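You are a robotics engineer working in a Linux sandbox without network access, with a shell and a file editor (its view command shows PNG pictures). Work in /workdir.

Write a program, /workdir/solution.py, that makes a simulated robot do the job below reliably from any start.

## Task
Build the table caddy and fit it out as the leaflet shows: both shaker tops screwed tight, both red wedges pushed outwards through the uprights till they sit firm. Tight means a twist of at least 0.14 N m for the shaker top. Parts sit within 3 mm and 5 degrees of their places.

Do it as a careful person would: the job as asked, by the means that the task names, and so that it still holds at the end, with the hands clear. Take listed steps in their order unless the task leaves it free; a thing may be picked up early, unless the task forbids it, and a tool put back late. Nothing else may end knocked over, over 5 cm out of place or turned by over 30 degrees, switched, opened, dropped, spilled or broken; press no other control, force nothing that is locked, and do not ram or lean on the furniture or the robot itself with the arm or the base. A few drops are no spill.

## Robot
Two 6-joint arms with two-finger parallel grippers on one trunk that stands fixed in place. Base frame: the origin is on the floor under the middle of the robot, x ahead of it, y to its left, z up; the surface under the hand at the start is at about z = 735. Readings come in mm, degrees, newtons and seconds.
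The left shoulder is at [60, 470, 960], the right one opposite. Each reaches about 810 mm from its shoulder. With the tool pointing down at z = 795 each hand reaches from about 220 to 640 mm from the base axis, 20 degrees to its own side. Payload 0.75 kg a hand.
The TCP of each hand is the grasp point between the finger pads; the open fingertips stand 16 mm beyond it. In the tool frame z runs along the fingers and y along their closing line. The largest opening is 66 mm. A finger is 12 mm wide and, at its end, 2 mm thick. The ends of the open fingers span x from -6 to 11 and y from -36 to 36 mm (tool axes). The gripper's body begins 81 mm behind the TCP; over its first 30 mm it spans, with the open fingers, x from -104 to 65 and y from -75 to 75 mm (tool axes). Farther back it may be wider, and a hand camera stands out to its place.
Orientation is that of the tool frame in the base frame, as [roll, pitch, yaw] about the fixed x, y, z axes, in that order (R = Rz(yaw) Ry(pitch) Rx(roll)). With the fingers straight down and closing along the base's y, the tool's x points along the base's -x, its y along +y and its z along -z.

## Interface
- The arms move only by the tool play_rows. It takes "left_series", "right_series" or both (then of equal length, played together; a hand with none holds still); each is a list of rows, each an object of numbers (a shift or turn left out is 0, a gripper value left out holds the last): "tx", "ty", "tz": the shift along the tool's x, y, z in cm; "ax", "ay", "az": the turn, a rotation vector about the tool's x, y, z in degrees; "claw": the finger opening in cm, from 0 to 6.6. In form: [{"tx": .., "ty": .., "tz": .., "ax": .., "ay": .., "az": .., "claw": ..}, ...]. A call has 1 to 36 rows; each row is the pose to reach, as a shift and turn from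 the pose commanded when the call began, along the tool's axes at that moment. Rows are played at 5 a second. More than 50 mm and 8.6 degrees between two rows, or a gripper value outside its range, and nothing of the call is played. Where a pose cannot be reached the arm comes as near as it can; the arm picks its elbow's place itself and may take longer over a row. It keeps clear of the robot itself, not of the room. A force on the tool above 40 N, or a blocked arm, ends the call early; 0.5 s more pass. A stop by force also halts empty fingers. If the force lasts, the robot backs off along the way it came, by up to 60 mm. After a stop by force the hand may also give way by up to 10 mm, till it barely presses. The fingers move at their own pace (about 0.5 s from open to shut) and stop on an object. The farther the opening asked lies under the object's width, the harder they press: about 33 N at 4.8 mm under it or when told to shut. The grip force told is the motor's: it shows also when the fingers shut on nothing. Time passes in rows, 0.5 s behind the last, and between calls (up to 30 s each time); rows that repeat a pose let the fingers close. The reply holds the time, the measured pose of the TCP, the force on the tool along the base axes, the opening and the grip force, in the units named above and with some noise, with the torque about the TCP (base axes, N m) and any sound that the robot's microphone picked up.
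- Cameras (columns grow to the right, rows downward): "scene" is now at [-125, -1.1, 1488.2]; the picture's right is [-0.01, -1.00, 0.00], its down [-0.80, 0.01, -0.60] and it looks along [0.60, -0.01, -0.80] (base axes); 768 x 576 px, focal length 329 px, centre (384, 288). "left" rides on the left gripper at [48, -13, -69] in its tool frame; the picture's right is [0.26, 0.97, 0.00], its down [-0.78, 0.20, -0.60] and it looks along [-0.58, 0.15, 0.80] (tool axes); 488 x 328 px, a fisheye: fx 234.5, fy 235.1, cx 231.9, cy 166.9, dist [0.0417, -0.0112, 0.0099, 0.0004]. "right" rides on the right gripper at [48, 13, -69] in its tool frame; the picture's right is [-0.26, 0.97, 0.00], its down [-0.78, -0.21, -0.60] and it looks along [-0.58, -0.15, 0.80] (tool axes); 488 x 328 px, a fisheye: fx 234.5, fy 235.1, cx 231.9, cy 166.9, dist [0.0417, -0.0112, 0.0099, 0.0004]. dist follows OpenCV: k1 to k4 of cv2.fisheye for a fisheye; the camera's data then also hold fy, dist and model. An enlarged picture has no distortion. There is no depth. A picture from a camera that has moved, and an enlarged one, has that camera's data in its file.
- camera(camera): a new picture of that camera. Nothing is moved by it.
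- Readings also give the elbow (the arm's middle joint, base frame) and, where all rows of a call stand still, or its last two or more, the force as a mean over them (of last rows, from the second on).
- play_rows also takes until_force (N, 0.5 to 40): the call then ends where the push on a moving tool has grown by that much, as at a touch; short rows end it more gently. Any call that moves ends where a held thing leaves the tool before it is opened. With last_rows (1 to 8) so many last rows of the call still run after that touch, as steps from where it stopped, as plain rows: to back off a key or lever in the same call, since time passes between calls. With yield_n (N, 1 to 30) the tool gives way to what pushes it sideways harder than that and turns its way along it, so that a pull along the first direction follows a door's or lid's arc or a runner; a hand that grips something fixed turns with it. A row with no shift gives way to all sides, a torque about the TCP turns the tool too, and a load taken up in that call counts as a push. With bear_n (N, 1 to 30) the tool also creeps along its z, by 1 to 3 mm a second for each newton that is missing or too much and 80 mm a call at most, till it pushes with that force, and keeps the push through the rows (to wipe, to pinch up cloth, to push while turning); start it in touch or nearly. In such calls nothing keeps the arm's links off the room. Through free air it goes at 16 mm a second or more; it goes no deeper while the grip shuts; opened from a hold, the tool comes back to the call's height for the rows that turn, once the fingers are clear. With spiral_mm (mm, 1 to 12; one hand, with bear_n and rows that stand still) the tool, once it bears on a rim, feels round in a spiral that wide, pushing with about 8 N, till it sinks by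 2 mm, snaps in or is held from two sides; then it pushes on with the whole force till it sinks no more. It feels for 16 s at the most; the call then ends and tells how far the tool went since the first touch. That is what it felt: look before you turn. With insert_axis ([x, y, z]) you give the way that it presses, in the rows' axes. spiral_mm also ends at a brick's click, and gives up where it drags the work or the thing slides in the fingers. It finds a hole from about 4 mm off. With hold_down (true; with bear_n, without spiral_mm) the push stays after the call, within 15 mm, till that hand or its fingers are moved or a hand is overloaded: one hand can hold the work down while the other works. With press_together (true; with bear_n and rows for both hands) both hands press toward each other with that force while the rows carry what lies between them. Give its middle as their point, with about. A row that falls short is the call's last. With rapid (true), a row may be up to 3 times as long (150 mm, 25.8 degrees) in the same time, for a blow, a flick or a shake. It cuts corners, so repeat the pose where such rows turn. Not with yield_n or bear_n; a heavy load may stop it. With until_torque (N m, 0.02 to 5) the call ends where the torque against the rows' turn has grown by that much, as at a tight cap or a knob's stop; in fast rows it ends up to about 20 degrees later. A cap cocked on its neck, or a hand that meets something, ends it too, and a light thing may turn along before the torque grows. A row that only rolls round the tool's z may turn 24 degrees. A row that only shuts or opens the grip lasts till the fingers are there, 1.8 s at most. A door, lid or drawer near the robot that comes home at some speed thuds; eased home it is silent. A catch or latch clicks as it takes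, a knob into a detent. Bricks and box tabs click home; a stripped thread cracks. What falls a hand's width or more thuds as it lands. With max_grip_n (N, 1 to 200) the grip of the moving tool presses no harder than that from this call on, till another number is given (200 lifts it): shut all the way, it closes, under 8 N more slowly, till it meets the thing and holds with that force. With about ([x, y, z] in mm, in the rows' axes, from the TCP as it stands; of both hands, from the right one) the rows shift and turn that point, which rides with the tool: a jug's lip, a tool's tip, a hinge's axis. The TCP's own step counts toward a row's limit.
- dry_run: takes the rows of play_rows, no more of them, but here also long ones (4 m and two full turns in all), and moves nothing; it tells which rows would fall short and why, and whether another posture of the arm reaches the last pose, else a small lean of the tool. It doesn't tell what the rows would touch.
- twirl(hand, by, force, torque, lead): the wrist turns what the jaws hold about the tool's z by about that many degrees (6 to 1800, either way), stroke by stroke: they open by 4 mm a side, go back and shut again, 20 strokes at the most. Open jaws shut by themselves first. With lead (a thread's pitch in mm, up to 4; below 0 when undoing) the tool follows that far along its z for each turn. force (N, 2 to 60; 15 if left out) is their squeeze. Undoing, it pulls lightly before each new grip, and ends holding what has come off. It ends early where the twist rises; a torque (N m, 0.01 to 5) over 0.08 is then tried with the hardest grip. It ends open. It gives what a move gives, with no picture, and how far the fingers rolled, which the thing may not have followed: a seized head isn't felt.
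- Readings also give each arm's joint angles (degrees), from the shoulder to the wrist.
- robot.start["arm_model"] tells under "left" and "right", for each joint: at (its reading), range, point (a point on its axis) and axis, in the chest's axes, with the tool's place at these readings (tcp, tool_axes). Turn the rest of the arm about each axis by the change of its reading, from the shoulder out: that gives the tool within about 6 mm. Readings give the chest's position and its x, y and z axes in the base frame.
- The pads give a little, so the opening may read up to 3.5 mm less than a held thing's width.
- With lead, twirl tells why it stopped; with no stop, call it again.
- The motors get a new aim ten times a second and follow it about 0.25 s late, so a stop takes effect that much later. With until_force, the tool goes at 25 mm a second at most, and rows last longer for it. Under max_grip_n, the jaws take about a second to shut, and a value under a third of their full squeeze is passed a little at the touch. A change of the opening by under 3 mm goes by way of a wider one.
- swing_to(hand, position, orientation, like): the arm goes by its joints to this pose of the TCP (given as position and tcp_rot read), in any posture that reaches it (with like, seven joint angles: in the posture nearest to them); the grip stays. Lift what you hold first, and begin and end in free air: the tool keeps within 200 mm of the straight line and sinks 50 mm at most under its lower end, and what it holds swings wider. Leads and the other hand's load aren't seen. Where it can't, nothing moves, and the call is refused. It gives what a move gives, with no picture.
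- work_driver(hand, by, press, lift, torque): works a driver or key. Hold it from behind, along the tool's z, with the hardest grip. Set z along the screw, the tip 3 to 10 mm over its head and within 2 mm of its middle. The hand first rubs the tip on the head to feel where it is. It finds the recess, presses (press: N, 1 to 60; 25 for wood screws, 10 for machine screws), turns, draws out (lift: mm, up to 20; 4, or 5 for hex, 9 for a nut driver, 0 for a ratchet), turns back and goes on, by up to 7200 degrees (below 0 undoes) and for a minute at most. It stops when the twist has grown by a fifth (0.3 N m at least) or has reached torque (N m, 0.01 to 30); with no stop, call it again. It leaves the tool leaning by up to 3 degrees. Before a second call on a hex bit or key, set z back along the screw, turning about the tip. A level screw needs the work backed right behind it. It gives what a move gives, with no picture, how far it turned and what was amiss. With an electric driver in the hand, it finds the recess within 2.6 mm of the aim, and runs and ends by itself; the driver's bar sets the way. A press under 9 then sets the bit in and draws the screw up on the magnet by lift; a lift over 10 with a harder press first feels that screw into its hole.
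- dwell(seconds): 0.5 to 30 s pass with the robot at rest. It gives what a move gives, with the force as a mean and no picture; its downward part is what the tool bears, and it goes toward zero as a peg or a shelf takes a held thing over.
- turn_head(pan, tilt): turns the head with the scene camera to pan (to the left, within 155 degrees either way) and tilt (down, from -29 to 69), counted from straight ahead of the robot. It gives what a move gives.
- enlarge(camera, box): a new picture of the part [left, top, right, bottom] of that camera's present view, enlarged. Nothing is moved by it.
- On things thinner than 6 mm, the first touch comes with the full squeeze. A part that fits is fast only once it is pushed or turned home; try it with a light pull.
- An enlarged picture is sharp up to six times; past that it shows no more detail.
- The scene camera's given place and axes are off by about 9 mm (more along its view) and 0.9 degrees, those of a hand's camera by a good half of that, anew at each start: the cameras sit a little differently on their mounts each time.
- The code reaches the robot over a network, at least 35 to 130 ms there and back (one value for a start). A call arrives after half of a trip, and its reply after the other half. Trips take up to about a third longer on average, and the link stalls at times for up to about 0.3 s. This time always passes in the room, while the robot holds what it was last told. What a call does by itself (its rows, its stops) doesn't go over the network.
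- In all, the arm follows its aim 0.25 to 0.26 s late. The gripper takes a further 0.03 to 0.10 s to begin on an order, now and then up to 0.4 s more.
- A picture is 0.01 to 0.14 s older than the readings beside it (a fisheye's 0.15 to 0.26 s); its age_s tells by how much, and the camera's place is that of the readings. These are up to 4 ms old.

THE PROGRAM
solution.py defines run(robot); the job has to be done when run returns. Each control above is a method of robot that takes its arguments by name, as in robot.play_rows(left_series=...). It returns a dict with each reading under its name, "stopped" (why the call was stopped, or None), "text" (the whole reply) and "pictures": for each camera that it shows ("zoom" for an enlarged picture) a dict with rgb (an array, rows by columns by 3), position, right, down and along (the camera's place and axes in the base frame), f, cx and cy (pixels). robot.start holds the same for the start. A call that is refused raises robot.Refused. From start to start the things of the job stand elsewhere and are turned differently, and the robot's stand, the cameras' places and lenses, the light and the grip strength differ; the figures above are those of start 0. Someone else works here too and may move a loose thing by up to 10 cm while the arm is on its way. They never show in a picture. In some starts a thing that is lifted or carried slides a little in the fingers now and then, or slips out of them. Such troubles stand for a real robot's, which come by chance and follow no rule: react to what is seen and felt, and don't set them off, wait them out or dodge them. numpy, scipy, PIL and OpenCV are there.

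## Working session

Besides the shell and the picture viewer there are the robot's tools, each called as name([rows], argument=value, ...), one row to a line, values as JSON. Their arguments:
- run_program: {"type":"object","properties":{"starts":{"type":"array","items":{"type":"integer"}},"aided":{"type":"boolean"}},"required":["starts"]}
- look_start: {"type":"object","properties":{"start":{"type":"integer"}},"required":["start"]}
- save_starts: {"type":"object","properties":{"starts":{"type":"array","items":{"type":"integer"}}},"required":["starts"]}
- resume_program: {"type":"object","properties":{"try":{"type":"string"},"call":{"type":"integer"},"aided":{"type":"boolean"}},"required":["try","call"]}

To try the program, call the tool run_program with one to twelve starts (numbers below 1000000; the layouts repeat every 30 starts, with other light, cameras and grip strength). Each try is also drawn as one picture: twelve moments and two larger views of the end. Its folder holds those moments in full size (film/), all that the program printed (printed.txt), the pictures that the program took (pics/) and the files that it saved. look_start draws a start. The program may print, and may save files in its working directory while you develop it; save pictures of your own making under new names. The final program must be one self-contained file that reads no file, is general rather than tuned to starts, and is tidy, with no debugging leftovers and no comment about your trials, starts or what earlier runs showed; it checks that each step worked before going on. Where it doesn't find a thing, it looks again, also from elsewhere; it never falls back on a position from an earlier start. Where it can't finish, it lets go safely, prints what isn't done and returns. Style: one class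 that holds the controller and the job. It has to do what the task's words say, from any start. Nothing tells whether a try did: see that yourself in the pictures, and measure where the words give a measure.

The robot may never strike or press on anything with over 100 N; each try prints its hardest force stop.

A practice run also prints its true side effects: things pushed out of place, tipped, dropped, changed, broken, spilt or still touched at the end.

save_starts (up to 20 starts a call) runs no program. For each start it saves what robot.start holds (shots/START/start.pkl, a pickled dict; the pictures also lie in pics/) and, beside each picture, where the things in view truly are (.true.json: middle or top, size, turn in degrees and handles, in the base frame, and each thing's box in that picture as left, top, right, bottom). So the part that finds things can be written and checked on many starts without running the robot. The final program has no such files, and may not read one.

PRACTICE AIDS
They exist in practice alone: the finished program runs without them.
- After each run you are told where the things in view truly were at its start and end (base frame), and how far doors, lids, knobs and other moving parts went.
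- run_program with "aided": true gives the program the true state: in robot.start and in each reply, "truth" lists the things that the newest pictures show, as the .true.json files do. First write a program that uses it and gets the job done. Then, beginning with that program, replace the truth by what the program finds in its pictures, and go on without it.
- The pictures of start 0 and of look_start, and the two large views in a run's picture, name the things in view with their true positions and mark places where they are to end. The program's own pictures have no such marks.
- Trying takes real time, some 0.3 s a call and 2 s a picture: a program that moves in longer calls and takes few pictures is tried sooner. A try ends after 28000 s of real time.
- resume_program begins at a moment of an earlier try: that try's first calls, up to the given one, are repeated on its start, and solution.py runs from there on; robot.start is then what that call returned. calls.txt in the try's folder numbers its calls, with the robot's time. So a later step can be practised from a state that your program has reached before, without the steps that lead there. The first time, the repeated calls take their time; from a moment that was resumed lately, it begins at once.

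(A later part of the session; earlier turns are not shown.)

```bash
cd /workdir && cat src/h_see.py src/i_handle.py
```

```text
    # ------------------------------------------------------------ seeing

    def eye(self, camera):
        return self.scene if camera == "scene" else self.tool(self.arms[camera]) @ self.arms[camera].mount

    def photograph(self, camera, point, radius):
        """An enlarged view of what lies within the radius round the point."""
        lens, ahead = self.lenses[camera], local(self.eye(camera), point)
        if camera == "scene":
            size = np.clip(2 * radius * lens.focal[1] / ahead[2], 96, lens.size[1]) * np.array([4 / 3, 1])
        else:
            size = np.clip(2 * np.arctan(radius / norm(ahead)) * lens.focal[1], 110, 320) * np.ones(2)
        middle = np.clip(project(lens, ahead), size / 2, lens.size - size / 2)
        reply = self.robot.enlarge(camera=camera, box=np.r_[middle - size / 2, middle + size / 2].tolist())
        view = make_view(reply["pictures"]["zoom"])
        view.camera, view.tint = camera, view.tint - self.grey.get(camera, 0)
        return view

    def tool_doubt(self, arm):
        slope = calibrated(arm.hand, arm.unknowns, arm.joints)[1]
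        return np.linalg.cholesky(slope @ arm.covariance @ slope.T + MODEL_NOISE)

    def measure(self, views, doubts, arm=None, wide=True):
        """Fits the things of the (thing, doubt) pairs, and the arm's tool, to the views.

        Nothing is changed. For each thing the result holds its pose, the number of its edge
        points in sight and the share of them that was found.
        """
        tools = {hand: frame(self.tool(other), self.tool_doubt(other) if other is arm else FIXED)
                 for hand, other in self.arms.items()}
        limbs = {hand: [(shape, frame(place, carrier=tools[hand])) for shape, place in self.arm_bodies(other)]
                 for hand, other in self.arms.items()}
        carriers = {id(other.load): tools[hand] for hand, other in self.arms.items()}
        wanted, frames, base = {id(thing): doubt for thing, doubt in doubts}, {}, None
        for thing in sorted(self.things + [thing for thing, _ in doubts], key=lambda thing: thing.kind is not BASE):
            if id(thing) not in frames:
                carrier = carriers.get(id(thing), base if thing.seat is not None else None)
                pivot = apply(carrier.start, FINGERTIP) if id(thing) in carriers else None if carrier else centre_of(thing)
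                frames[id(thing)] = thing.kind.shape, frame(thing.pose, wanted.get(id(thing), FIXED), pivot, carrier)
                base = frames[id(thing)][1] if thing.kind is BASE else base
        standing = [(shape, frame(place)) for shape, place in self.fixtures] + list(frames.values())
        sightings = []
        for view in views:
            blockers = standing + [limb for hand in limbs for limb in limbs[hand][:2 if hand == view.camera else None]]
            camera = frame(self.eye(view.camera), carrier=tools.get(view.camera))
            shown = [frames[key] for key in wanted] + (limbs[arm.hand][:2] if arm and view.camera == "scene" else [])
            sightings += [sighting(view, camera, shape, body, blockers) for shape, body in shown]
        result = fit(sightings, wide)
        result.sightings, result.tool, result.things = sightings, arm and tools[arm.hand], []
        for thing, _ in doubts:
            body = frames[id(thing)][1]
            own = [seen for seen in sightings if seen.body is body]
            count = sum(seen.count for seen in own)
            result.things.append(Record(thing=thing, pose=body.pose, count=count,
                                        match=sum(seen.match * seen.count for seen in own) / (count + 1e-9)))
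        return result

    def accept(self, result, arm=None):
        """Takes over a measurement, and lets it improve the arm's calibration."""
        for seen in result.things:
            seen.thing.pose = seen.pose
        if arm is not None:
            tool, whiten = result.tool, np.linalg.inv(result.tool.doubt)
            gained = whiten.T @ (np.linalg.inv(result.covariance[tool.columns, tool.columns]) - np.eye(6)) @ whiten
            arm.fixes.append((arm.joints, tool.pose, np.linalg.solve(np.eye(6) + gained @ MODEL_NOISE, gained)))
            arm.unknowns, arm.covariance = solve_calibration(arm.hand, arm.unknowns, arm.fixes)
            arm.trim = inverse(calibrated(arm.hand, arm.unknowns, arm.joints)[0]) @ tool.pose
            if arm.load is not None:
                arm.grip = inverse(tool.pose) @ arm.load.pose

    def all_of(self, kind):
        return [thing for thing in self.things if thing.kind is kind]

    def on_table(self, points, margin=0.0):
        return np.all(np.abs(local(self.table.pose, points)[..., :2]) < BENCH.shape.solids[0, 3:5] - margin, axis=-1)

    def set_grey(self, camera, views):
        """Takes the table's colour in these views as that camera's neutral."""
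        grid = np.array(list(itertools.product(range(330, 700, 12), range(-520, 520, 12), [TABLE])))
        eye, tints = self.eye(camera), []
        for view in views:
            pixels = project(view, local(eye, grid))
            u, v = pixels[in_picture(view, pixels)].astype(int).T
            bare = ~silhouettes(view, eye, self.bodies())[v, u] & (view.lab[v, u, 0] > 30)
            tints.append(view.tint[v, u][bare])
        tints = np.vstack(tints)
        grey = np.median(tints, axis=0)
        for _ in range(3):
            grey = np.median(tints[np.argsort(norm(tints - grey))[:len(tints) // 2]], axis=0)
        self.grey[camera] = self.grey.get(camera, 0) + grey
        for view in views:
            view.tint = view.tint - grey

    def overview(self):
        return [self.photograph("scene", [470, y, 770], 250) for y in (380, 0, -400)]

    def screens(self, height, *but):
        """All that reaches above that height and so may hide what lies there."""
        bodies = self.bodies(*but) + [body for arm in self.arms.values() for body in self.arm_bodies(arm)]
        return [(shape, place) for shape, place in bodies if apply(place, shape.corners)[:, 2].max() > height]

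    def convincing(self, view, seen, least):
        """Whether a fitted part has its edges and its colour in the view; the more edges, the less colour counts."""
        kind = seen.thing.kind
        screens = self.screens(apply(seen.pose, kind.shape.centre)[2])
        colour = colour_share(view, self.eye(view.camera), kind, seen.pose, screens)
        return seen.match > least and seen.count > 25 and colour > min(0.4, 90 / seen.count)

    def bears(self, points, level):
        """Which of the points are over a surface at that height above the table."""
        feet = np.c_[points[:, :2], np.full(len(points), TABLE + level), np.zeros(len(points))]
        at, above = clearance(np.array([feet, feet + [0, 0, 7, 0]]), self.bodies())
        return self.on_table(points, -20) & ((level == 0) | (np.abs(at) < 3) & (above > 4))

    def detect(self, thing, views, rests, levels=(0,), least=0.62, leaning=0):
        """Takes for the missing part the likeliest one that the views show and a closer look confirms."""
        kind, candidates = thing.kind, []
        for view, level in itertools.product(views, (16, 0) if kind is PLATE else levels):
            eye = self.eye(view.camera)
            known = cv2.dilate(silhouettes(view, eye, self.screens(TABLE + level + 3)).astype(np.uint8), np.ones((3, 3))) > 0
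            allowed = partial(self.bears, level=0 if kind is PLATE else level)
            candidates += [(score, new_thing(kind, place), view.camera) for rest in rests
                           for score, place in propose(view, eye, kind, rest, known, TABLE + level, allowed)[:3]]
        for _ in range(3):
            score, likeliest, camera = max(candidates, key=lambda candidate: candidate[0], default=(0, None, None))
            if score < least:
                break
            middle, eye = centre_of(likeliest), self.eye(camera)[:3, 3]
            in_line = [norm(np.cross(centre_of(other) - middle, unit(middle - eye))) < 0.5 * kind.shape.radius
                       for _, other, _ in candidates]
            rivals = [rival for merit, rival, _ in itertools.compress(candidates, in_line) if merit > score - 0.2]
            candidates = list(itertools.compress(candidates, np.logical_not(in_line)))
            view = self.photograph(camera, middle, kind.shape.radius + 12)
            doubts = [leaning_doubt(rival, eye, leaning) if leaning else loose_doubt(rival, 3) for rival in rivals]
            best = max((self.measure([view], [pair]).things[0] for pair in zip(rivals, doubts)),
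                       key=lambda seen: seen.match * seen.count / (seen.count + 5) - foot_of(seen.thing) / 1000)
            if self.convincing(view, best, 0.72):
                self.found(thing, best.pose)
                return True
        return False

    def found(self, thing, place):
        thing.pose = place if thing.pose is None else nearest_turn(thing.kind, place, thing.pose)
        self.missing = [other for other in self.missing if other is not thing]
        self.things.append(thing)

    def lose(self, thing):
        self.things.remove(thing)
        self.missing.append(thing)
        thing.step, thing.seat, thing.fast = None, None, False

    def level_roughly(self):
        """Shifts and tilts the scene camera, and all that it has seen, so that this lies on the table."""
        pivot, rows, misses = self.table.pose[:3, 3], [], []
        for thing in self.things:
            corners = apply(thing.pose, thing.kind.shape.corners) - pivot
            rows.append(np.c_[np.ones(len(corners)), corners[:, 1], -corners[:, 0]])
            misses.append(thing.kind.shape.corners[:, 2] + first_level(thing) - TABLE - corners[:, 2])
        change = twisted(np.eye(4), np.r_[0, 0, np.linalg.lstsq(np.vstack(rows), np.hstack(misses), rcond=None)[0], 0], pivot)
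        self.scene = change @ self.scene
        for thing in self.things:
            thing.pose = change @ thing.pose

    def level_finely(self, views, things):
        """Fits the scene camera's height and tilt to things that lie flat."""
        camera = frame(self.scene, spread([0, 0, 2], [0.15, 0.15, 0]), self.table.pose[:3, 3])
        bodies = [(thing.kind.shape, frame(laid_flat(thing.pose, first_level(thing)), spread([4, 4, 0], [0, 0, 0.5])))
                  for thing in things]
        blockers = bodies + [(shape, frame(place)) for shape, place in self.screens(0, *self.things)]
        fit([sighting(view, camera, *body, blockers) for view in views for body in bodies])
        self.scene = camera.pose
        for thing, (_, body) in zip(things, bodies):
            thing.pose = body.pose

    def gather(self, views, kinds, leaning=0):
        """Finds the missing parts of these kinds that stand the right way up, the plainest first."""
        for least, kind in itertools.product((0.8, 0.62), kinds):
            for thing in [thing for thing in self.missing if thing.kind is kind]:
                if not self.detect(thing, views, kind.rests[:1], least=least, leaning=leaning):
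                    break

    def survey(self):
        """Clears the view and finds the table and what stands on it."""
        for hand, arm in self.arms.items():
            picture = self.robot.camera(camera=hand)["pictures"][hand]
            self.lenses[hand] = make_view(picture)
            arm.mount = inverse(forward(hand, arm.joints)[0]) @ camera_pose(picture)
        for arm in self.arms.values():
            self.swing(arm, self.solve(arm, PARKING[arm.hand]))
        self.things, self.missing, self.fixtures = [], self.things + self.missing, self.fixtures[:1]
        pan, tilt = next(self.head_turns)
        self.robot.turn_head(pan=pan, tilt=tilt)
        picture = self.robot.camera(camera="scene")["pictures"]["scene"]
        self.lenses["scene"], self.scene = make_view(picture), camera_pose(picture)
        views = self.overview()
        self.set_grey("scene", views)
        self.gather(views, (HOLDER, PLATE, BASE, RACK), leaning=1)
        if not self.things:
            raise RuntimeError("no part is in sight")
        self.level_roughly()
        closer = [self.photograph("scene", centre_of(thing), 140) for thing in self.things if thing.kind is not HOLDER]
        self.level_finely(views + closer, self.things)
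        if self.detect(new_thing(LEAFLET), [self.photograph("scene", [780, 0, 875], 300)], LEAFLET.rests):
            self.fixtures.append((LEAFLET.shape, self.things.pop().pose))
        self.gather(views, (HOLDER, PLATE, BASE, SHAKER, POT, BAR, RACK))
        if not (self.all_of(RACK) and self.all_of(PLATE)):
            raise RuntimeError("the plate or the rack of the uprights is not in sight")
        (rack,), (plate,) = self.all_of(RACK), self.all_of(PLATE)
        rack.pose = nearest_turn(RACK, laid_flat(rack.pose, TABLE), turn(Z, -90))
        self.table.pose = rack.pose @ turn(Z, 90) @ shift(40, 250, 0)
        for thing, socket in zip([thing for thing in self.missing if thing.kind is UPRIGHT], RACK_SOCKETS):
            self.found(thing, rack.pose @ socket)
        self.level_finely(views + closer, self.things + [self.table])
        self.gather(views, (HOLDER, SHAKER, POT, BAR, TOP, WEDGE))
        self.fixtures += [(BACK_OF_TABLE, self.table.pose), (BATTENS, plate.pose)]
        self.surveyed = True

    def viewpoints(self, arm, point, distances, margin=45):
        """Free tool poses, turned in all sorts of ways, from which the hand's camera sees the point."""
        count = 1500
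        angles = self.random.uniform([-np.pi, 0, -np.pi], [np.pi, 0.75, np.pi], (count, 3))
        tools = np.tile(np.eye(4), (count, 1, 1))
        tools[:, :3, :3] = Rotation.from_euler("ZYZ", angles).as_matrix() @ DOWN[:3, :3]
        ahead = apply(arm.mount, np.outer(self.random.uniform(*distances, count), unit([0, -0.33, 1])))
        tools[:, :3, 3] = point - np.einsum("nij,nj->ni", tools[:, :3, :3], ahead)
        eyes = (tools @ arm.mount)[:, :3, 3]
        tools = tools[(leeway(self.solve(arm, tools)) > 6) & (unit(eyes - point)[:, 2] > 0.6) & (tools[:, 2, 3] > TABLE + 110)]
        return tools[self.room(arm, self.solve(arm, tools), FULL_OPENING) > margin]

    def calibrate_mount(self, arm):
        """Finds the hand camera's true place from its view of the fingers."""
        camera, sightings = frame(arm.mount, spread(3.8, 0.35)), []
        for opening in (14, 40, FULL_OPENING):
            self.set_opening(arm, opening)
            view = self.photograph(arm.hand, apply(self.eye(arm.hand), [0, 0, 100]), 100)
            fingers = [(FINGERS[side], frame(shift(0, side * arm.width / 2, 0))) for side in FINGERS]
            sightings += [sighting(view, camera, *finger, fingers) for finger in fingers]
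        fits = []
        for trial in range(12):
            camera.start = twisted(arm.mount, camera.doubt @ self.random.standard_normal(6) * min(trial, 1))
            fits.append((fit(sightings).match, camera.pose))
            if fits[-1][0] > 0.85:
< truncated lines 244-289 >
...nd.shape.radius + (45 if arm else 15), arm)
        for doubt in (mm, 3 * mm):
            result = self.measure(views, [(thing, loose_doubt(thing, doubt)), *self.caddy_doubts(thing)], arm)
            if result.things[0].match > 0.7 and result.things[0].count > 20:
                self.accept(result, arm)
                return True
        return False

    def sight_load(self, arm):
        """Measures how the held part sits in the fingers, in which it may have slid."""
        views = self.views_of(centre_of(arm.load), arm.load.kind.shape.radius + 50, arm)
        doubt = np.kron(np.eye(2), self.tool(arm)[:3, :3]) @ IN_HAND
        others, results = self.caddy_doubts(arm.load), []
        for wider in (1, 3, 7):
            results.append(self.measure(views, [(arm.load, doubt * wider ** SLIDING), *others], arm))
            if results[-1].things[0].match > 0.8:
                break
        result = max(results, key=lambda result: result.things[0].match)
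        if result.things[0].match < 0.52 or arm.width < arm.plan.width / 2:
            raise RuntimeError(f"the {arm.load.kind.name} is not seen in the fingers")
        self.accept(result, arm)

    def review(self):
        """Checks that the loose parts are still where they were, and looks for those that are not."""
        views = self.overview()
        for thing in [thing for thing in self.things if thing.seat is None and thing.kind is not RACK]:
            seen = self.measure(views, [(thing, loose_doubt(thing, 1))], wide=False).things[0]
            if seen.count > 20 and seen.match < 0.6:
                self.park(*self.arms.values())
                if not self.sight(thing):
                    self.lose(thing)
        if self.missing:
            self.park(*self.arms.values())
            views = self.overview()
        for thing in sorted(self.missing, key=lambda thing: -thing.kind.shape.radius):
            if not self.detect(thing, views, thing.kind.rests[:1]) and thing.pose is not None:
                self.find(thing, views)

    def guess(self, thing):
        """Looks for a missing part straight under where it was last, where it may hang or lean."""
        view = self.photograph("scene", centre_of(thing) - 40 * Z, thing.kind.shape.radius + 70)
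        guesses = [new_thing(thing.kind, shift(0, 0, -fall) @ thing.pose) for fall in np.arange(0, foot_of(thing) - TABLE + 12, 12)]
        best = max((self.measure([view], [(guess, loose_doubt(guess, 8))]).things[0] for guess in guesses),
                   key=lambda seen: seen.match * min(seen.count, 40))
        if self.convincing(view, best, 0.8):
            self.found(thing, best.pose)
        return thing not in self.missing

    def find(self, thing, views):
        """Looks for a missing part however it lies, and then with the hands where the head can't see."""
        def shown_by(views):
            return any(self.detect(thing, views, thing.kind.rests, LEVELS, least, leaning) for least, leaning in ((0.62, 0), (0.5, 8)))

        if shown_by(views) or thing.pose is not None and self.guess(thing):
            return True
        grid = apply(self.table.pose, list(itertools.product(range(-345, 150, 30), range(-630, 640, 30), [12])))
        grid = grid[clearance(np.c_[grid, np.zeros(len(grid))], self.bodies()) > 5]
        odds = 0.1 + ~in_sight(grid, self.scene[:3, 3], self.bodies())
        if thing.pose is not None:
            odds *= 1 + 8 * np.exp(-(norm(grid - centre_of(thing)) / 200) ** 2)
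        near = norm(grid[:, None] - grid) < 90
        for _ in range(8):
            best = np.argmax(near @ odds)
            arm = self.arms["left" if grid[best, 1] > 0 else "right"]
            self.park(self.other(arm))
            tools = self.viewpoints(arm, grid[best], (220, 380))[:40]
            shown = [near[best] & in_sight(grid, (tool @ arm.mount)[:3, 3], self.bodies()) for tool in tools]
            odds[near[best]] *= 0.4
            if shown:
                choice = np.argmax(np.dot(shown, odds))
                odds[shown[choice]] *= 0.2
                self.travel(arm, tools[choice], FULL_OPENING, 40)
                if shown_by([self.photograph(arm.hand, grid[best], 140)]):
                    break
        self.park(*self.arms.values())
        return thing not in self.missing

    # ------------------------------------------------------------ planning grasps

    def grasp_costs(self, arm, thing, place, rise, obstacles, grasps):
        """The cost of each grasp on each like turn of a part at that place; infinite where it is of no use."""
        kind = thing.kind
        tools = place @ kind.turns @ (grasps.aims if place is thing.pose else grasps.holds)[:, None]
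        costs = np.full(tools.shape[:2], np.inf)
        which, turns = np.nonzero(tools[..., 2, 2] < 0.1)
        tools = tools[which, turns]
        stages = np.array([tools @ shift(0, 0, -back) for back in (0, 20, kind.stand_off)] + [shift(0, 0, rise) @ tools])
        joints = self.solve(arm, stages)
        spare = leeway(joints).min(0)
        cost = (grasps.costs[which] + (np.arccos(np.clip(-tools[:, 2, 2], -1, 1)) / 0.5) ** 2
                + np.maximum(12 - spare, 0) / 6)
        usable = np.flatnonzero((spare > 0) & (np.ptp(joints, axis=0).max(1) < 1.3))
        beyond_view = np.clip(np.linalg.inv(grasps.holds[which])[:, 0, 3] - HAND_CAMERA[0, 0], 0, 60)
        for postures in joints:
            beads = self.arm_beads(arm, postures[usable], grasps.openings[which[usable]])
            fingers, rest = (clearance(group, obstacles, 16).min(1) for group in beads)
            rest = np.minimum(rest, trunk_room(arm.hand, postures[usable]))
            blind = hides(beads[1], place[:3, 3], self.scene[:3, 3]) * (0.1 + beyond_view[usable] / 15)
            cost[usable] += np.maximum(5 - fingers, 0) / 2 + (16 - rest) / 8 + blind
            usable = usable[(fingers > 1) & (rest > 4)]
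        costs[which[usable], turns[usable]] = cost[usable]
        return costs

    def options(self, thing, place, rise=LIFT, bodies=None, grasps=None):
        obstacles = [*(bodies or self.bodies(thing)), (BENCH.shape, self.table.pose)]
        return np.array([self.grasp_costs(arm, thing, place, rise, obstacles, grasps or thing.kind.grasps)
                         for arm in self.arms.values()])

    def seat_options(self, thing, step, station, bodies=None):
        seat, entry = station @ step.seat, shift(step.entries[0] * step.way)
        return self.options(thing, seat, 0, bodies) / 2 + self.options(thing, seat @ entry, LIFT, bodies) / 2

    def new_plan(self, thing, side, grasps, which, twin):
        return Record(arm=list(self.arms.values())[side], hold=grasps.holds[which], aim=grasps.aims[which],
                      width=grasps.widths[which], opening=grasps.openings[which], turn=thing.kind.turns[twin],
                      stand_off=thing.kind.stand_off)

    def best_plan(self, thing, picks, place, sets, grasps=None):
        """The cheapest arm and grasp that serve both to pick the part and to set it at that place, if any."""
        total = picks.min(2) + sets.min(2)
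        side, which = np.unravel_index(total.argmin(), total.shape)
        if np.isinf(total[side, which]):
            return None
        plan = self.new_plan(thing, side, grasps or thing.kind.grasps, which, picks[side, which].argmin())
        plan.cost, plan.place = total[side, which], place @ thing.kind.turns[sets[side, which].argmin()]
        return plan

    def spots(self, thing, rest, hands):
        """Free places on the table for a part lying so, the handiest for those pairs of arms first."""
        spots = self.table.pose @ planar(self.random.uniform([-350, -640, 0, 0], [100, 640, 0, 2 * np.pi], (3000, 4))) @ rest
        spots = spots[self.on_table(carried(spots, thing.kind.shape.corners[::3]), 25).all(1)]
        room = clearance(carried(spots, thing.kind.beads), self.bodies(thing) + self.reserved, 70).min(1)
        centres = spots[:, :3] @ [*thing.kind.shape.centre, 1]
        costs = ((70 - room) / 15 + norm(centres - centre_of(thing)) / 300
                 + 4 * ~in_sight(centres, self.scene[:3, 3], self.bodies(thing) + self.reserved)
                 + sum((stretch(centres)[able].min(0) / 70) ** 2 for able in hands))
        order = [k for k in np.argsort(costs) if room[k] > 22][:150]
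        return list(zip(spots[order], costs[order]))

    def shelves(self, thing):
        """Places on the built-in plate, over the pot's hole, where one arm can leave a holder for the other."""
        if thing.kind is not HOLDER or not self.occupant(STEPS[2]) or any(pot.step for pot in self.all_of(POT)):
            return []
        return [(self.base.pose @ shift(0, ROUND_ROW, LEVELS[2]) @ turn(Z, angle), 6) for angle in range(0, 90, 15)]

    # ------------------------------------------------------------ handling

    def reach(self, thing, plan):
        """Brings the open fingers round a part."""
        arm = plan.arm
        thing.pose = thing.pose @ plan.turn
        self.travel(arm, thing.pose @ plan.aim @ shift(0, 0, -plan.stand_off), plan.opening)
        planned = thing.pose
        if not self.sight(thing, arm):
            self.lose(thing)
            self.detect(thing, [self.photograph(arm.hand, centre_of(thing), 150)], thing.kind.rests[:1])
        if thing in self.missing or not alike(thing.kind, thing.pose, planned, 10, 10):
            raise RuntimeError(f"the {thing.kind.name} is not where it was")
        arm.plan = plan
        self.settle(arm, thing.pose @ plan.aim @ shift(0, 0, -19))
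        self.glide(arm, thing.pose @ plan.aim, 8, free=False)
        miss = local(thing.pose @ plan.aim, self.tool(arm)[:3, 3])
        if miss[2] < -5 or norm(miss) > 9:
            raise RuntimeError(f"the fingers don't get round the {thing.kind.name}")

    def shut(self, arm):
        self.set_opening(arm, 0)
        if not -4.5 < arm.width - arm.plan.width < 3:
            raise RuntimeError(f"the {arm.hand} hand missed its grasp")

    def take_hold(self, thing, plan):
        arm = plan.arm
        self.park(self.other(arm))
        self.reach(thing, plan)
        self.shut(arm)
        thing.pose = thing.pose @ plan.aim @ inverse(plan.hold)
        arm.load, arm.grip, plan.origin = thing, inverse(self.tool(arm)) @ thing.pose, thing.pose

    def pick(self, thing, plan, rise=LIFT):
        self.take_hold(thing, plan)
        self.glide(plan.arm, shift(0, 0, rise) @ self.tool(plan.arm), 10)
        self.sight_load(plan.arm)

    def release(self, arm):
        """Opens the fingers and draws them back the way they came."""
        plan, arm.plan, arm.load = arm.plan, None, None
        self.set_opening(arm, max(plan.opening, arm.width + 6))
        self.glide(arm, self.tool(arm) @ shift(0, 0, -plan.stand_off))

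    def set_down(self, arm, place, anyhow=False):
        """Puts the load at that place; with anyhow also if it isn't seen, or meets something early."""
        thing = arm.load
        self.travel(arm, shift(0, 0, LIFT) @ place @ inverse(arm.grip))
        with suppress(*[RuntimeError] * anyhow):
            self.sight_load(arm)
        self.settle(arm, shift(0, 0, 19) @ place @ inverse(arm.grip), arm.grip[:3, 3], 1.2)
        self.ease(arm, shift(0, 0, -2) @ place @ inverse(arm.grip), -Z)
        if thing.pose[2, 3] > place[2, 3] + 7 and not anyhow:
            raise RuntimeError(f"the {thing.kind.name} does not get down")
        self.release(arm)
        thing.pose = place
        if not self.sight(thing, arm):
            raise RuntimeError(f"the {thing.kind.name} did not stay where it was put")

    def set_aside(self, thing, wanted):
        """Moves a part to a free place from which one of the wanted grasps can take it, or else turns it over."""
        picks, plans = self.options(thing, thing.pose), []
        if np.isinf(wanted).all():
            raise RuntimeError(f"no hand can bring the {thing.kind.name} to its place")
        if np.isinf(picks).all():
            return self.uncover(thing)
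        hands = [np.isfinite(costs).any((1, 2)) for costs in (picks, wanted)]
        for rest in thing.kind.rests:
            righted = rest[2, 2] > thing.pose[2, 2] + 0.5
            for spot, cost in self.shelves(thing) + self.spots(thing, rest, hands):
                sets = self.options(thing, spot, bodies=self.bodies(thing) + self.reserved)
                plan, sequel = self.best_plan(thing, picks, spot, sets), self.best_plan(thing, sets, spot, wanted)
                if plan and (sequel or righted):
                    plans.append((cost + plan.cost + (sequel.cost if sequel else 500), plan))
                if sum(cost < 500 for cost, _ in plans) >= 10:
                    break
            if any(cost < 500 for cost, _ in plans):
                break
        if not plans:
            raise RuntimeError(f"there is no place to set the {thing.kind.name} down")
        plan = min(plans, key=lambda pair: pair[0])[1]
        self.pick(thing, plan)
        self.set_down(plan.arm, plan.place)

    def movable(self):
        """The small parts that are not built in."""
        return [thing for thing in self.things if thing.kind not in (BASE, PLATE, RACK, UPRIGHT) and thing.step is None]

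    def clear_away(self, thing):
        self.set_aside(thing, self.options(thing, shift(0, 0, 260) @ self.station, 0))

    def uncover(self, thing):
        """Clears away a neighbour that keeps the hands from a part."""
        for other in sorted(self.movable(), key=lambda other: norm(centre_of(other) - centre_of(thing)))[:4]:
            if np.isfinite([self.options(other, other.pose).min(),
                            self.options(thing, thing.pose, bodies=self.bodies(thing, other)).min()]).all():
                return self.clear_away(other)
        self.lose(thing)
        raise RuntimeError(f"the {thing.kind.name} can't be grasped")

    def rub(self, arm, goal, way):
        """Circles round the goal with a light push, so that the load finds its way in."""
        across, middle = unit(np.cross(way, X if abs(way[2]) > 0.7 else Z)), centre_of(arm.load)
        tools = [twisted(goal, np.r_[2.5 * rotation(angle * way) @ across, 0.012 * np.sin(2 * angle) * Z], middle)
                 for angle in np.linspace(0, 3 * np.pi, 13)]
        self.drive(arm, self.solve(arm, np.array(tools + [goal])), free=False)

    def ease(self, arm, goal, way):
        """Moves the load along the way to the goal, rubbing where it catches."""
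        def left():
            return (goal - self.tool(arm))[:3, 3] @ way

        def stage(length):
            return shift(min(length - left(), 0) * way) @ goal

        rubs = 0
        while rubs < 2:
            before = left()
            self.glide(arm, stage(26), 4 if before < 15 else 8, free=False)
            if before < 26 and left() < 5:
                return
            if before - left() < 16:
                rubs += 1
                self.rub(arm, stage(6), way)
```

```bash
cd /workdir && sed -n 240,295p src/h_see.py; cat src/e_parts.py; cat dev/lib.py; cat dev/m0.py; cat dev/ed.py; cat dev/fake.py
```

```text
        for trial in range(12):
            camera.start = twisted(arm.mount, camera.doubt @ self.random.standard_normal(6) * min(trial, 1))
            fits.append((fit(sightings).match, camera.pose))
            if fits[-1][0] > 0.85:
                break
        arm.mount = max(fits, key=lambda pair: pair[0])[1]

    def calibrate(self, arm):
        """Looks at the boards from the postures that tell most about the arm's errors."""
        marks = [thing for thing in self.things if thing.kind in (BASE, PLATE, RACK)]
        tools = np.vstack([self.viewpoints(arm, centre_of(mark), (230, 400))[:150] for mark in marks])
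        slopes = np.array([calibrated(arm.hand, arm.unknowns, joints)[1] for joints in self.solve(arm, tools)])
        unused = np.ones(len(tools), bool)
        for attempt in range(16):
            gain = np.linalg.slogdet(slopes @ arm.covariance @ slopes.swapaxes(1, 2) + MODEL_NOISE)[1]
            best = np.argmax(np.where(unused & (leeway(self.solve(arm, tools)) > 0), gain, -np.inf))
            unused &= norm(tools[:, :3, 3] - tools[best, :3, 3]) > 40
            self.travel(arm, tools[best], margin=40)
            if attempt == 0 and not arm.fixes:
                self.calibrate_mount(arm)
            view = self.photograph(arm.hand, apply(self.eye(arm.hand), [0, -30, 100]), 75)
            result = self.measure([view], [(thing, FIXED) for thing in self.things], arm)
            if result.match > 0.62 and result.count > 200:
                self.accept(result, arm)
                if arm.hand not in self.grey:
                    self.set_grey(arm.hand, [view])
            if len(arm.fixes) == FIXES:
                self.park(arm)
                return
        raise RuntimeError(f"the {arm.hand} arm could not be calibrated")

    # ------------------------------------------------------------ keeping track

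    def views_of(self, point, radius, arm=None):
        return [self.photograph(camera, point, radius) for camera in ["scene"] + ([arm.hand] if arm else [])]

    def caddy_doubts(self, near):
        """Doubts for the rest of the caddy, if a thing is near it. Its parts are expected near their seats."""
        if self.base in self.missing or norm((centre_of(near) - self.base.pose[:3, 3])[:2]) > 160:
            return []
        self.base.pose = laid_flat(self.base.pose, TABLE)
        seated = [thing for thing in self.things if thing.seat is not None and thing is not near]
        for thing in seated:
            thing.pose = twisted(thing.pose, twist_between(thing.pose, self.base.pose @ thing.seat) * SEAT_PULL)
        return ([(self.base, loose_doubt(self.base, 1.5))] * (near is not self.base)
                + [(thing, spread([0.6, 0.6, 0.25], 0.4)) for thing in seated])

    def sight(self, thing, arm=None, mm=3.0):
        """Measures a standing part anew; tells whether it is still about where it was."""
        views = self.views_of(centre_of(thing), thing.kind.shape.radius + (45 if arm else 15), arm)
        for doubt in (mm, 3 * mm):
            result = self.measure(views, [(thing, loose_doubt(thing, doubt)), *self.caddy_doubts(thing)], arm)
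            if result.things[0].match > 0.7 and result.things[0].count > 20:
                self.accept(result, arm)
                return True
        return False
# ---------------------------------------------------------------- parts

def resting(shape, up):
    """The pose in which a shape lies on the plane z = 0, over the origin, with that side up."""
    up = unit(up)
    across = unit(np.cross(up, X if abs(up[0]) < 0.9 else Z))
    lying = pose(np.array([np.cross(across, up), across, up]))
    return shift(*-apply(lying, shape.centre)[:2], -apply(lying, shape.corners)[:, 2].min()) @ lying


def pinch(point, axis, width, play=9.0, cost=0.0, askew=0):
    """Grasps round one closing line. Fingers that come askew turn the part as they shut."""
    axis = unit(axis)
    across = unit(np.cross(axis, -Z))
    upright = pose(np.c_[across, axis, np.cross(across, axis)], point)
    tools = [turn(Z, flip) @ turn(Y, tilt) @ shift(-FINGERTIP) for flip in (0, 180) for tilt in range(-180, 180, 10)]
    return [(upright @ tool, upright @ turn(Z, askew) @ tool, width, min(width + 2 * play, FULL_OPENING), cost)
            for tool in tools]


def new_grasps(rows, place=np.eye(4)):
    """holds are the tool's poses on the held part, aims those on the part before the fingers shut."""
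    holds, aims, widths, openings, costs = map(np.array, zip(*rows))
    return Record(holds=place @ holds, aims=place @ aims, widths=widths, openings=openings, costs=costs)


def possible_grasps(rows, part):
    """The grasps in which the hand keeps clear of the part itself; those that blind its camera cost more."""
    every = new_grasps(rows)
    beads = [beads for hand in SIDE for beads in gripper_beads(hand, every.holds, every.openings)]
    grasps = new_grasps(list(itertools.compress(rows, clearance(np.concatenate(beads, 1), part).min(1) > -0.5)))
    grasps.costs += (50 - clearance(carried(grasps.holds, HAND_CAMERA), part, 50)[:, 0]) / 6
    return grasps


def new_kind(name, shape, colour, ups, symmetry, pinches=(), stand_off=55.0):
    """colour: the middle and spread of its log(red / green) and log(green / blue), less the table's."""
    kind = Record(name=name, shape=shape, colour=np.array(colour), symmetry=symmetry, stand_off=stand_off,
                  rests=[resting(shape, up) for up in ups],
                  turns=np.array([turn(Z, 360 * k / symmetry) for k in range(symmetry)]))
    points = surface_points(shape)
    kind.beads = np.c_[points, np.zeros(len(points))]
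    if pinches:
        kind.grasps = possible_grasps(sum(pinches, []), [(shape, np.eye(4))])
    return kind


BASE = new_kind("base", slotted_shape(256, 200, 16, (12.4, 30.4), 1.37), [(0.22, 0.38), (0.09, 0.13)], [Z], 2,
                [pinch((121.1, 0, 10), X, 13.8, 3.5)], 45)
PLATE = new_kind("pierced plate", plate_shape(), [(0.04, 0.11), (0.05, 0.07)], [Z], 1,
                 [pinch((0, 38, 6), X, 27.2), pinch((0, 46, 6), X, 27.2, cost=1), pinch((0, 42, 8), X, 27.2, cost=3)])
BAR = new_kind("handle bar", slotted_shape(270, 36, 14, (13.15, 25), 1.47), [(0.21, 0.37), (0.09, 0.13)], [Z, Y], 2,
               [pinch((0, 0, 10), Y, 36), pinch((40, 0, 10), Y, 36, cost=2), pinch((124.8, 0, 10), X, 20.4, 4, 5)])
UPRIGHT = new_kind("upright", upright_shape(), [(0.42, 0.38), (0.13, 0.14)], [X], 2,
                   [pinch((0, 0, 180), X, 11.6), pinch((0, 0, 150), X, 11.6, cost=1), pinch((0, 0, 170), Y, 34, cost=1),
                    pinch((0, 0, 130), Y, 34, cost=1), pinch((0, 0, 210), Y, 24, cost=5)], 85)
HOLDER = new_kind("holder", holder_shape(), [(0.8, 0.13), (0.4, 0.17)], [Z, (1, 0, 0.05), -Z], 4,
                  [pinch((30.45, 0, 86), (1, 0, -0.05), 5.1), pinch((31.1, 0, 98), (1, 0, -0.05), 5.1, cost=1.5),
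                   pinch((0, 0, 18), X, 59, cost=8)])
SHAKER = new_kind("shaker", turned_shape([(21, 1.4), (21, 63), (15.83, 74), (13.86, 74)], (21, 1, 62),
                                         [(20, 0), (21, 1.4), (21, 63)], [(17, 63), (17, 71), (15.8, 74)]),
                  [(0.12, 0.22), (0.08, 0.11)], [Z, X, -Z], 24,
                  [pinch((0, 0, 50), X, 42, 7), pinch((0, 0, 20), X, 42, cost=3)], 60)
POT = new_kind("toothpick pot", turned_shape([(16, 1.4), (16, 61), (12.83, 62)], (16, 1, 61),
                                             [(15, 0), (16, 1.4), (16, 61), (15, 62)]),
               [(-0.11, 0.56), (0.12, 0.27)], [Z, X, -Z], 24,
               [pinch((0, 0, 50), X, 32), pinch((0, 0, 16), X, 32, cost=3)])
TOP = new_kind("shaker top", turned_shape([(21, 0), (21, 12.35), (18.1, 15.55)], (21, 0, 13),
                                          [(21, 0), (21, 12.35), (18.1, 15.55)]),
               [(0.32, 0.22), (0.09, 0.12)], [Z, X, -Z], 24, [pinch((0, 0, 12), X, 42, 6), pinch((0, 0, 5), X, 42, cost=3)], 45)
WEDGE = new_kind("wedge", wedge_shape(), [(0.74, 0.17), (0.26, 0.15)], [Z, Y, -Y, (-0.145, 0, -1)], 1,
                 [pinch((-18, 0, 10), Y, 10), pinch((-18, 0, 12), Y, 10, 4, 3), pinch((10, 0, 9.5), Y, 10, 4, 4),
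                  pinch((0, 0, 9.5), X, 56, cost=4), *[pinch((-16, 0, 10), Y, 10, 10, 6, askew) for askew in (-22, 22)]])
RACK = new_kind("rack", rack_shape(), [(0.1, 0.23), (0.07, 0.1)], [Z], 2)
LEAFLET = new_kind("leaflet", slab_shape(297, 420, -16, 0, 8), [(-0.07, -0.08), (0.08, 0.08)], [(0.86, 0, 0.51)], 1)
BENCH = new_kind("table", slab_shape(720, 1299, -32, 0, 8), [(0, 0), (0.06, 0.06)], [Z], 2)
BATTENS = block_shape(*[[(89 * side, 101 * side), (-85, 85), (-16, -0.5)] for side in (-1, 1)])
BACK_OF_TABLE = block_shape([(170, 400), (-650, 650), (115, 290)], [(210, 400), (-650, 650), (0, 115)])
RACK_SOCKETS = [shift(x, 0, 3) for x in (-40, 40)]

TOP_LOOSE, TOP_HOME, PITCH = 70.0, 64.4, 3.0

# Tool poses on a wedge in which one finger is behind its head and the other outside the upright.
SQUEEZES = new_grasps(pinch((0, 0, 0), X, 42, 12), shift(-8, 0, 18) @ turn(Y, -10))


def new_steps(kind, x, y, z, guide, entries, way=Z, stop=-2):
    """A part goes to its seat on the base against the way. So far before the seat it enters its guide, and it stops."""
    return [Record(name=f"{word}{kind.name}", kind=kind, seat=shift(x * side, y, z) @ turn(Z, 90 - 90 * side),
                   guide=guide, entries=entries, way=np.array(way), stop=stop)
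            for word, side in ((("left ", -1), ("right ", 1)) if x else (("", 1),))]


# The leaflet, with the round holes to the robot.
STEPS = [*new_steps(UPRIGHT, POST, 0, 1, BASE, [15]),
         *new_steps(PLATE, 0, 0, 46, UPRIGHT, [183, 140]),
         *new_steps(HOLDER, SQUARE_PITCH, SQUARE_ROW, 16, PLATE, [38]),
         *new_steps(POT, 0, ROUND_ROW, 16, PLATE, [38]),
         *new_steps(SHAKER, ROUND_PITCH, ROUND_ROW, 16, PLATE, [38]),
         *new_steps(TOP, ROUND_PITCH, ROUND_ROW, 16 + TOP_LOOSE, SHAKER, [4]),
         *new_steps(BAR, 0, 0, 186, UPRIGHT, [43]),
         *new_steps(WEDGE, 100.5, 0, 200, UPRIGHT, [26], way=(-1, 0, 0.07), stop=2)]
import glob,pickle,sys,time
_src=''.join(open(_f).read() for _f in sorted(glob.glob('/workdir/src/[a-y]_*.py'))); open('/tmp/all.py','w').write(_src)
exec(compile(_src,'/tmp/all.py','exec'))
np.set_printoptions(precision=2,suppress=True,linewidth=170)
def draw(sightings,view=None,scale=1,crop=None):
    view=view or sightings[0].view
    im=cv2.resize(view.rgb[:,:,::-1],None,fx=scale,fy=scale,interpolation=cv2.INTER_CUBIC).copy()
    allp=[]
    for s in sightings:
        if s.view is not view or len(s.points)<=5: continue
        px=(project(view,local(s.camera.pose,apply(s.body.pose,s.points)))+0.5)*scale-0.5
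        allp.append(px)
        fo=getattr(s,'found',None)
        if fo is None or len(fo)!=len(px): fo=np.ones(len(px))
        for p,f in zip(px,fo):
            cv2.circle(im,(int(p[0]*16),int(p[1]*16)),12,(0,255,0) if f>0.5 else (255,0,255),-1,cv2.LINE_AA,4)
    if crop and allp:
        a=np.vstack(allp); lo=np.maximum(a.min(0)-crop,0).astype(int); hi=(a.max(0)+crop).astype(int)
        im=im[lo[1]:hi[1],lo[0]:hi[0]]
    return im
def grid(ims,cols,name='/workdir/pics/m.png'):
    H=max(i.shape[0] for i in ims); W=max(i.shape[1] for i in ims); o=[]
    for i in ims:
        c=np.zeros((H,W,3),np.uint8); c[:i.shape[0],:i.shape[1]]=i; o.append(c)
    while len(o)%cols: o.append(o[0]*0)
    cv2.imwrite(name,np.vstack([np.hstack(o[r:r+cols]) for r in range(0,len(o),cols)]))
def tpose(t): return shift(t['centre'][0],t['centre'][1],t['foot_top_z'][0])@turn(Z,t['yaw'])
def fitdims(groups,makers,params,free,iters=4,sig=3.0,blurs=(1.2,0.8,0.7)):
    """groups: lists of sightings with .key ; makers[key](params)->shape. Gauss-Newton on dims with poses eliminated."""
    from scipy.spatial import cKDTree
    state=[]
    for g in groups:
        fr,n=link_frames(g)
        z=np.zeros(n)
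        for f in fr:
            if f.doubt.shape[1] and f.carrier is None:
                D=f.pose@inverse(f.start); tw=np.r_[apply(D,f.pivot)-f.pivot,rotation_vector(D)]
                z[f.columns]=np.linalg.lstsq(f.doubt,tw,rcond=None)[0]
        state.append(z)
    p0=dict(params)
    for it in range(iters):
        sh={k:m(params) for k,m in makers.items()}
        dsh=[{k:m({**params,n:params[n]+1e-3}) for k,m in makers.items()} for n in free]
        H=np.eye(len(free))/sig**2; b=np.array([p0[n]-params[n] for n in free])/sig**2; ms=[]; Ks=[]
        for gi,g in enumerate(groups):
            fr,n=link_frames(g); set_frames(fr,state[gi])
            for s in g:
                if getattr(s,'key',None) in sh: s.shape=sh[s.key]
                choose_edges(s)
            g=[s for s in g if len(s.points)>5]
            z,_=refine(g,fr,state[gi],blurs); state[gi]=z
            refine(g,fr,z,blurs[-1:]); set_frames(fr,z)
            A=np.zeros((n+len(free),)*2); A[:n,:n]=np.eye(n); c=np.r_[-z,np.zeros(len(free))]
            for s in g:
                px,nr,sl=linearise(s); rows=np.einsum('ni,nij->nj',nr,sl); J=np.zeros((len(px),len(free)))
                if getattr(s,'key',None) in sh:
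                    eye=local(s.body.pose,s.camera.pose[:3,3])
                    def pts(x): return outline(Record(**{**vars(x),'pieces':[]}),eye)[0]
                    P=pts(s.shape); idx=cKDTree(P).query(s.points)[1]
                    for j,d in enumerate(dsh):
                        Q=pts(d[s.key])
                        if len(Q)!=len(P) or np.abs(Q-P).max()==0: continue
                        J[:,j]=((project(s.view,local(s.camera.pose,apply(s.body.pose,Q[idx])))-px)*nr).sum(1)*1e3
                R=np.c_[rows,J]; w=s.weights*s.found
                A+=(R.T*w)@R; c+=R.T@(w*s.misses); ms.append(s.match)
            K=np.linalg.solve(A[:n,:n],A[:n,n:]) if n else np.zeros((0,len(free)))
            H+=A[n:,n:]-A[n:,:n]@K; b+=c[n:]-K.T@c[:n]; Ks.append(K)
        d=np.linalg.solve(H,b)
        for nme,x in zip(free,d): params[nme]+=x
        for gi,K in enumerate(Ks): state[gi]=state[gi]-K@d; set_frames(link_frames(groups[gi])[0],state[gi])
    sd=np.sqrt(np.diag(np.linalg.inv(H)))
    print('match %.2f'%np.mean(ms),' '.join('%s=%.2f(%.2f)'%(n,params[n],s) for n,s in zip(free,sd)))
def scatter(series,w=260,h=220):
    im=np.full((h,w,3),255,np.uint8); a=np.vstack([np.c_[x,y] for x,y in series]); lo=a.min(0)-1e-6; hi=a.max(0)+1e-6
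    f=lambda x,y:(int(8+(x-lo[0])/(hi[0]-lo[0])*(w-16)),int(h-16-(y-lo[1])/(hi[1]-lo[1])*(h-30)))
    cv2.line(im,f(0,lo[1]),f(0,hi[1]),(200,)*3); cv2.line(im,f(lo[0],0),f(hi[0],0),(200,)*3); cv2.rectangle(im,(0,0),(w-1,h-1),(0,0,0))
    for k,(x,y) in enumerate(series):
        for p in zip(x,y): cv2.circle(im,f(*p),2,[(255,0,0),(0,160,0),(0,0,255),(200,0,200),(0,160,220),(0,0,0)][k%6],-1)
    cv2.putText(im,'x %.2f..%.2f y %.2f..%.2f'%(lo[0],hi[0],lo[1],hi[1]),(4,h-3),0,.4,(0,0,0))
    return im
import json
KN={'caddy base':BASE,'pierced plate':PLATE,'handle bar':BAR,'dark upright':UPRIGHT,'lacquered holder':HOLDER,'red wedge':WEDGE,'spice shaker':SHAKER,'shaker top':TOP,'toothpick pot':POT}
def layout(n):
    import re
    blk=open('/workdir/tab.txt').read().split('== ')[1:]
    b=[x for x in blk if int(x.split()[0])==n][0]; out=[]
    for l in b.split('\n')[1:]:
        m=re.match(r'\s+([a-z ]+?)\s+(\[.*?\]) (\[.*?\]) (\S+) (\S+) (\[.*?\])',l)
        if m and m[1] in KN: c=eval(m[2]); out.append(new_thing(KN[m[1]],shift(c[0],c[1],eval(m[6])[0])@turn(Z,float(m[4]))))
    return out
def stage(c,n):
    c.things=layout(n); p=c.all_of(PLATE)[0].pose
    rack=new_thing(RACK,shift(p[0,3]+55,p[1,3]-550,TABLE)@turn(Z,-90)); c.things.append(rack)
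    c.table.pose=rack.pose@turn(Z,90)@shift(40,250,0); c.fixtures+=[(BACK_OF_TABLE,c.table.pose),(BATTENS,p)]
    for a in c.arms.values():
        a.joints=c.solve(a,shift(300,700*SIDE[a.hand],1080)@DOWN); s=SIDE[a.hand]
        a.mount=camera_pose(dict(right=[0.26*s,.97,0],down=[-.78,.2*s,-.6],along=[-.58,.15*s,.8],position=[48,-13*s,-69]))
    c.scene=camera_pose(dict(right=[0,-1,0],down=[-.743,0,-.669],along=[.669,0,-.743],position=[-121,0,1494]))
    c.base,=c.all_of(BASE); c.missing=[]; c.surveyed=True
    for a in c.arms.values(): a.fixes=[0]*7
    return c
_spy=open('/workdir/dev/spy.py').read(); exec(_spy[:_spy.index("np.set_printoptions")])
class Off(Caddy):
    def __init__(s): super().__init__(Record(Refused=KeyboardInterrupt,start=None))
    def note(s,r): pass
def state(run,n,s=None):
    s=s or Off(); S=pickle.load(open(f'/workdir/runs/{run}/log.pkl','rb'))['states']; thaw(s,S[max(k for k in S if k<=n)]); return s
def main(s): s.work()
def sub(p,*pairs):
    p='/workdir/src/'+p+'.py' if '/' not in p else p
    s=open(p).read()
    for a,b in pairs:
        assert a in s,(p,a); s=s.replace(a,b)
    open(p,'w').write(s)
def cut(p,a,b,new):
    p='/workdir/src/'+p+'.py' if '/' not in p else p
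    s=open(p).read(); i=s.index(a); j=s.index(b,i+1) if b else len(s); open(p,'w').write(s[:i]+new+s[j:])
exec(open('/workdir/dev/lib.py').read())
import traceback
class Fake(Off):
    reply={h+k:v for h in SIDE for k,v in (('_ft_torque',[0,0,0]),('_grasp_force',2))}
    def drive(s,arm,path,opening=None,free=True,forces=0):
        if opening is not None: arm.width=opening
        s.rows+=len(path); arm.joints=path[-1]
        if arm.load is not None: arm.load.pose=s.tool(arm)@arm.grip
    def set_opening(s,arm,o): arm.width=o if o else arm.plan.width
    def sight(s,*a,**k): return True
    def review(s): pass
    def sight_load(s,*a,**k): return True
    def take_hold(s,t,plan):
        s.out.append('%s%s%d'%(plan.arm.hand[0].upper(),t.kind.name.split()[-1][:2],round((180-lean(plan.hold))/10))); super().take_hold(t,plan)
    def set_aside(s,*a): s.out.append('*'); super().set_aside(*a)
    def choose_station(s):
        t=time.time(); way=super().choose_station(); way is None or s.out.append('(%d,%d,%d %.0fs)'%(way[-1][0,3],way[-1][1,3],heading(way[-1]),time.time()-t)); return way
    def tighten(s,*a): super().tighten(*a); return True
    def regrip(s,arm,path): arm.joints=path[0]
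    def drive_wedge(s,st): super().drive_wedge(st); s.occupant(st).fast=True
    def route(s,*a):
        r=super().route(*a)
        if r is None: s.out.append('!')
        return r
    def release(s,arm):
        t=arm.load; super().release(arm)
        if t and t.kind not in (BASE,WEDGE): t.pose=shift(0,0,2)@t.pose
    def recover(s):
        e=sys.exc_info()[1]; raise ValueError('%r %s'%(e,[f.name for f in traceback.extract_tb(e.__traceback__)][1:]))
import builtins
for n in eval(sys.argv[1]):
    c=stage(Fake(),n); c.rows=0; c.out=[]; t0=time.time(); print=lambda *a:0
    try: c.work()
    except ValueError as e: c.out.append('\n   FAIL %s'%e)
    builtins.print(n,' '.join(c.out).replace('* ','*').replace('0/','' ),c.rows,'%.0fs'%(time.time()-t0),flush=True)
```

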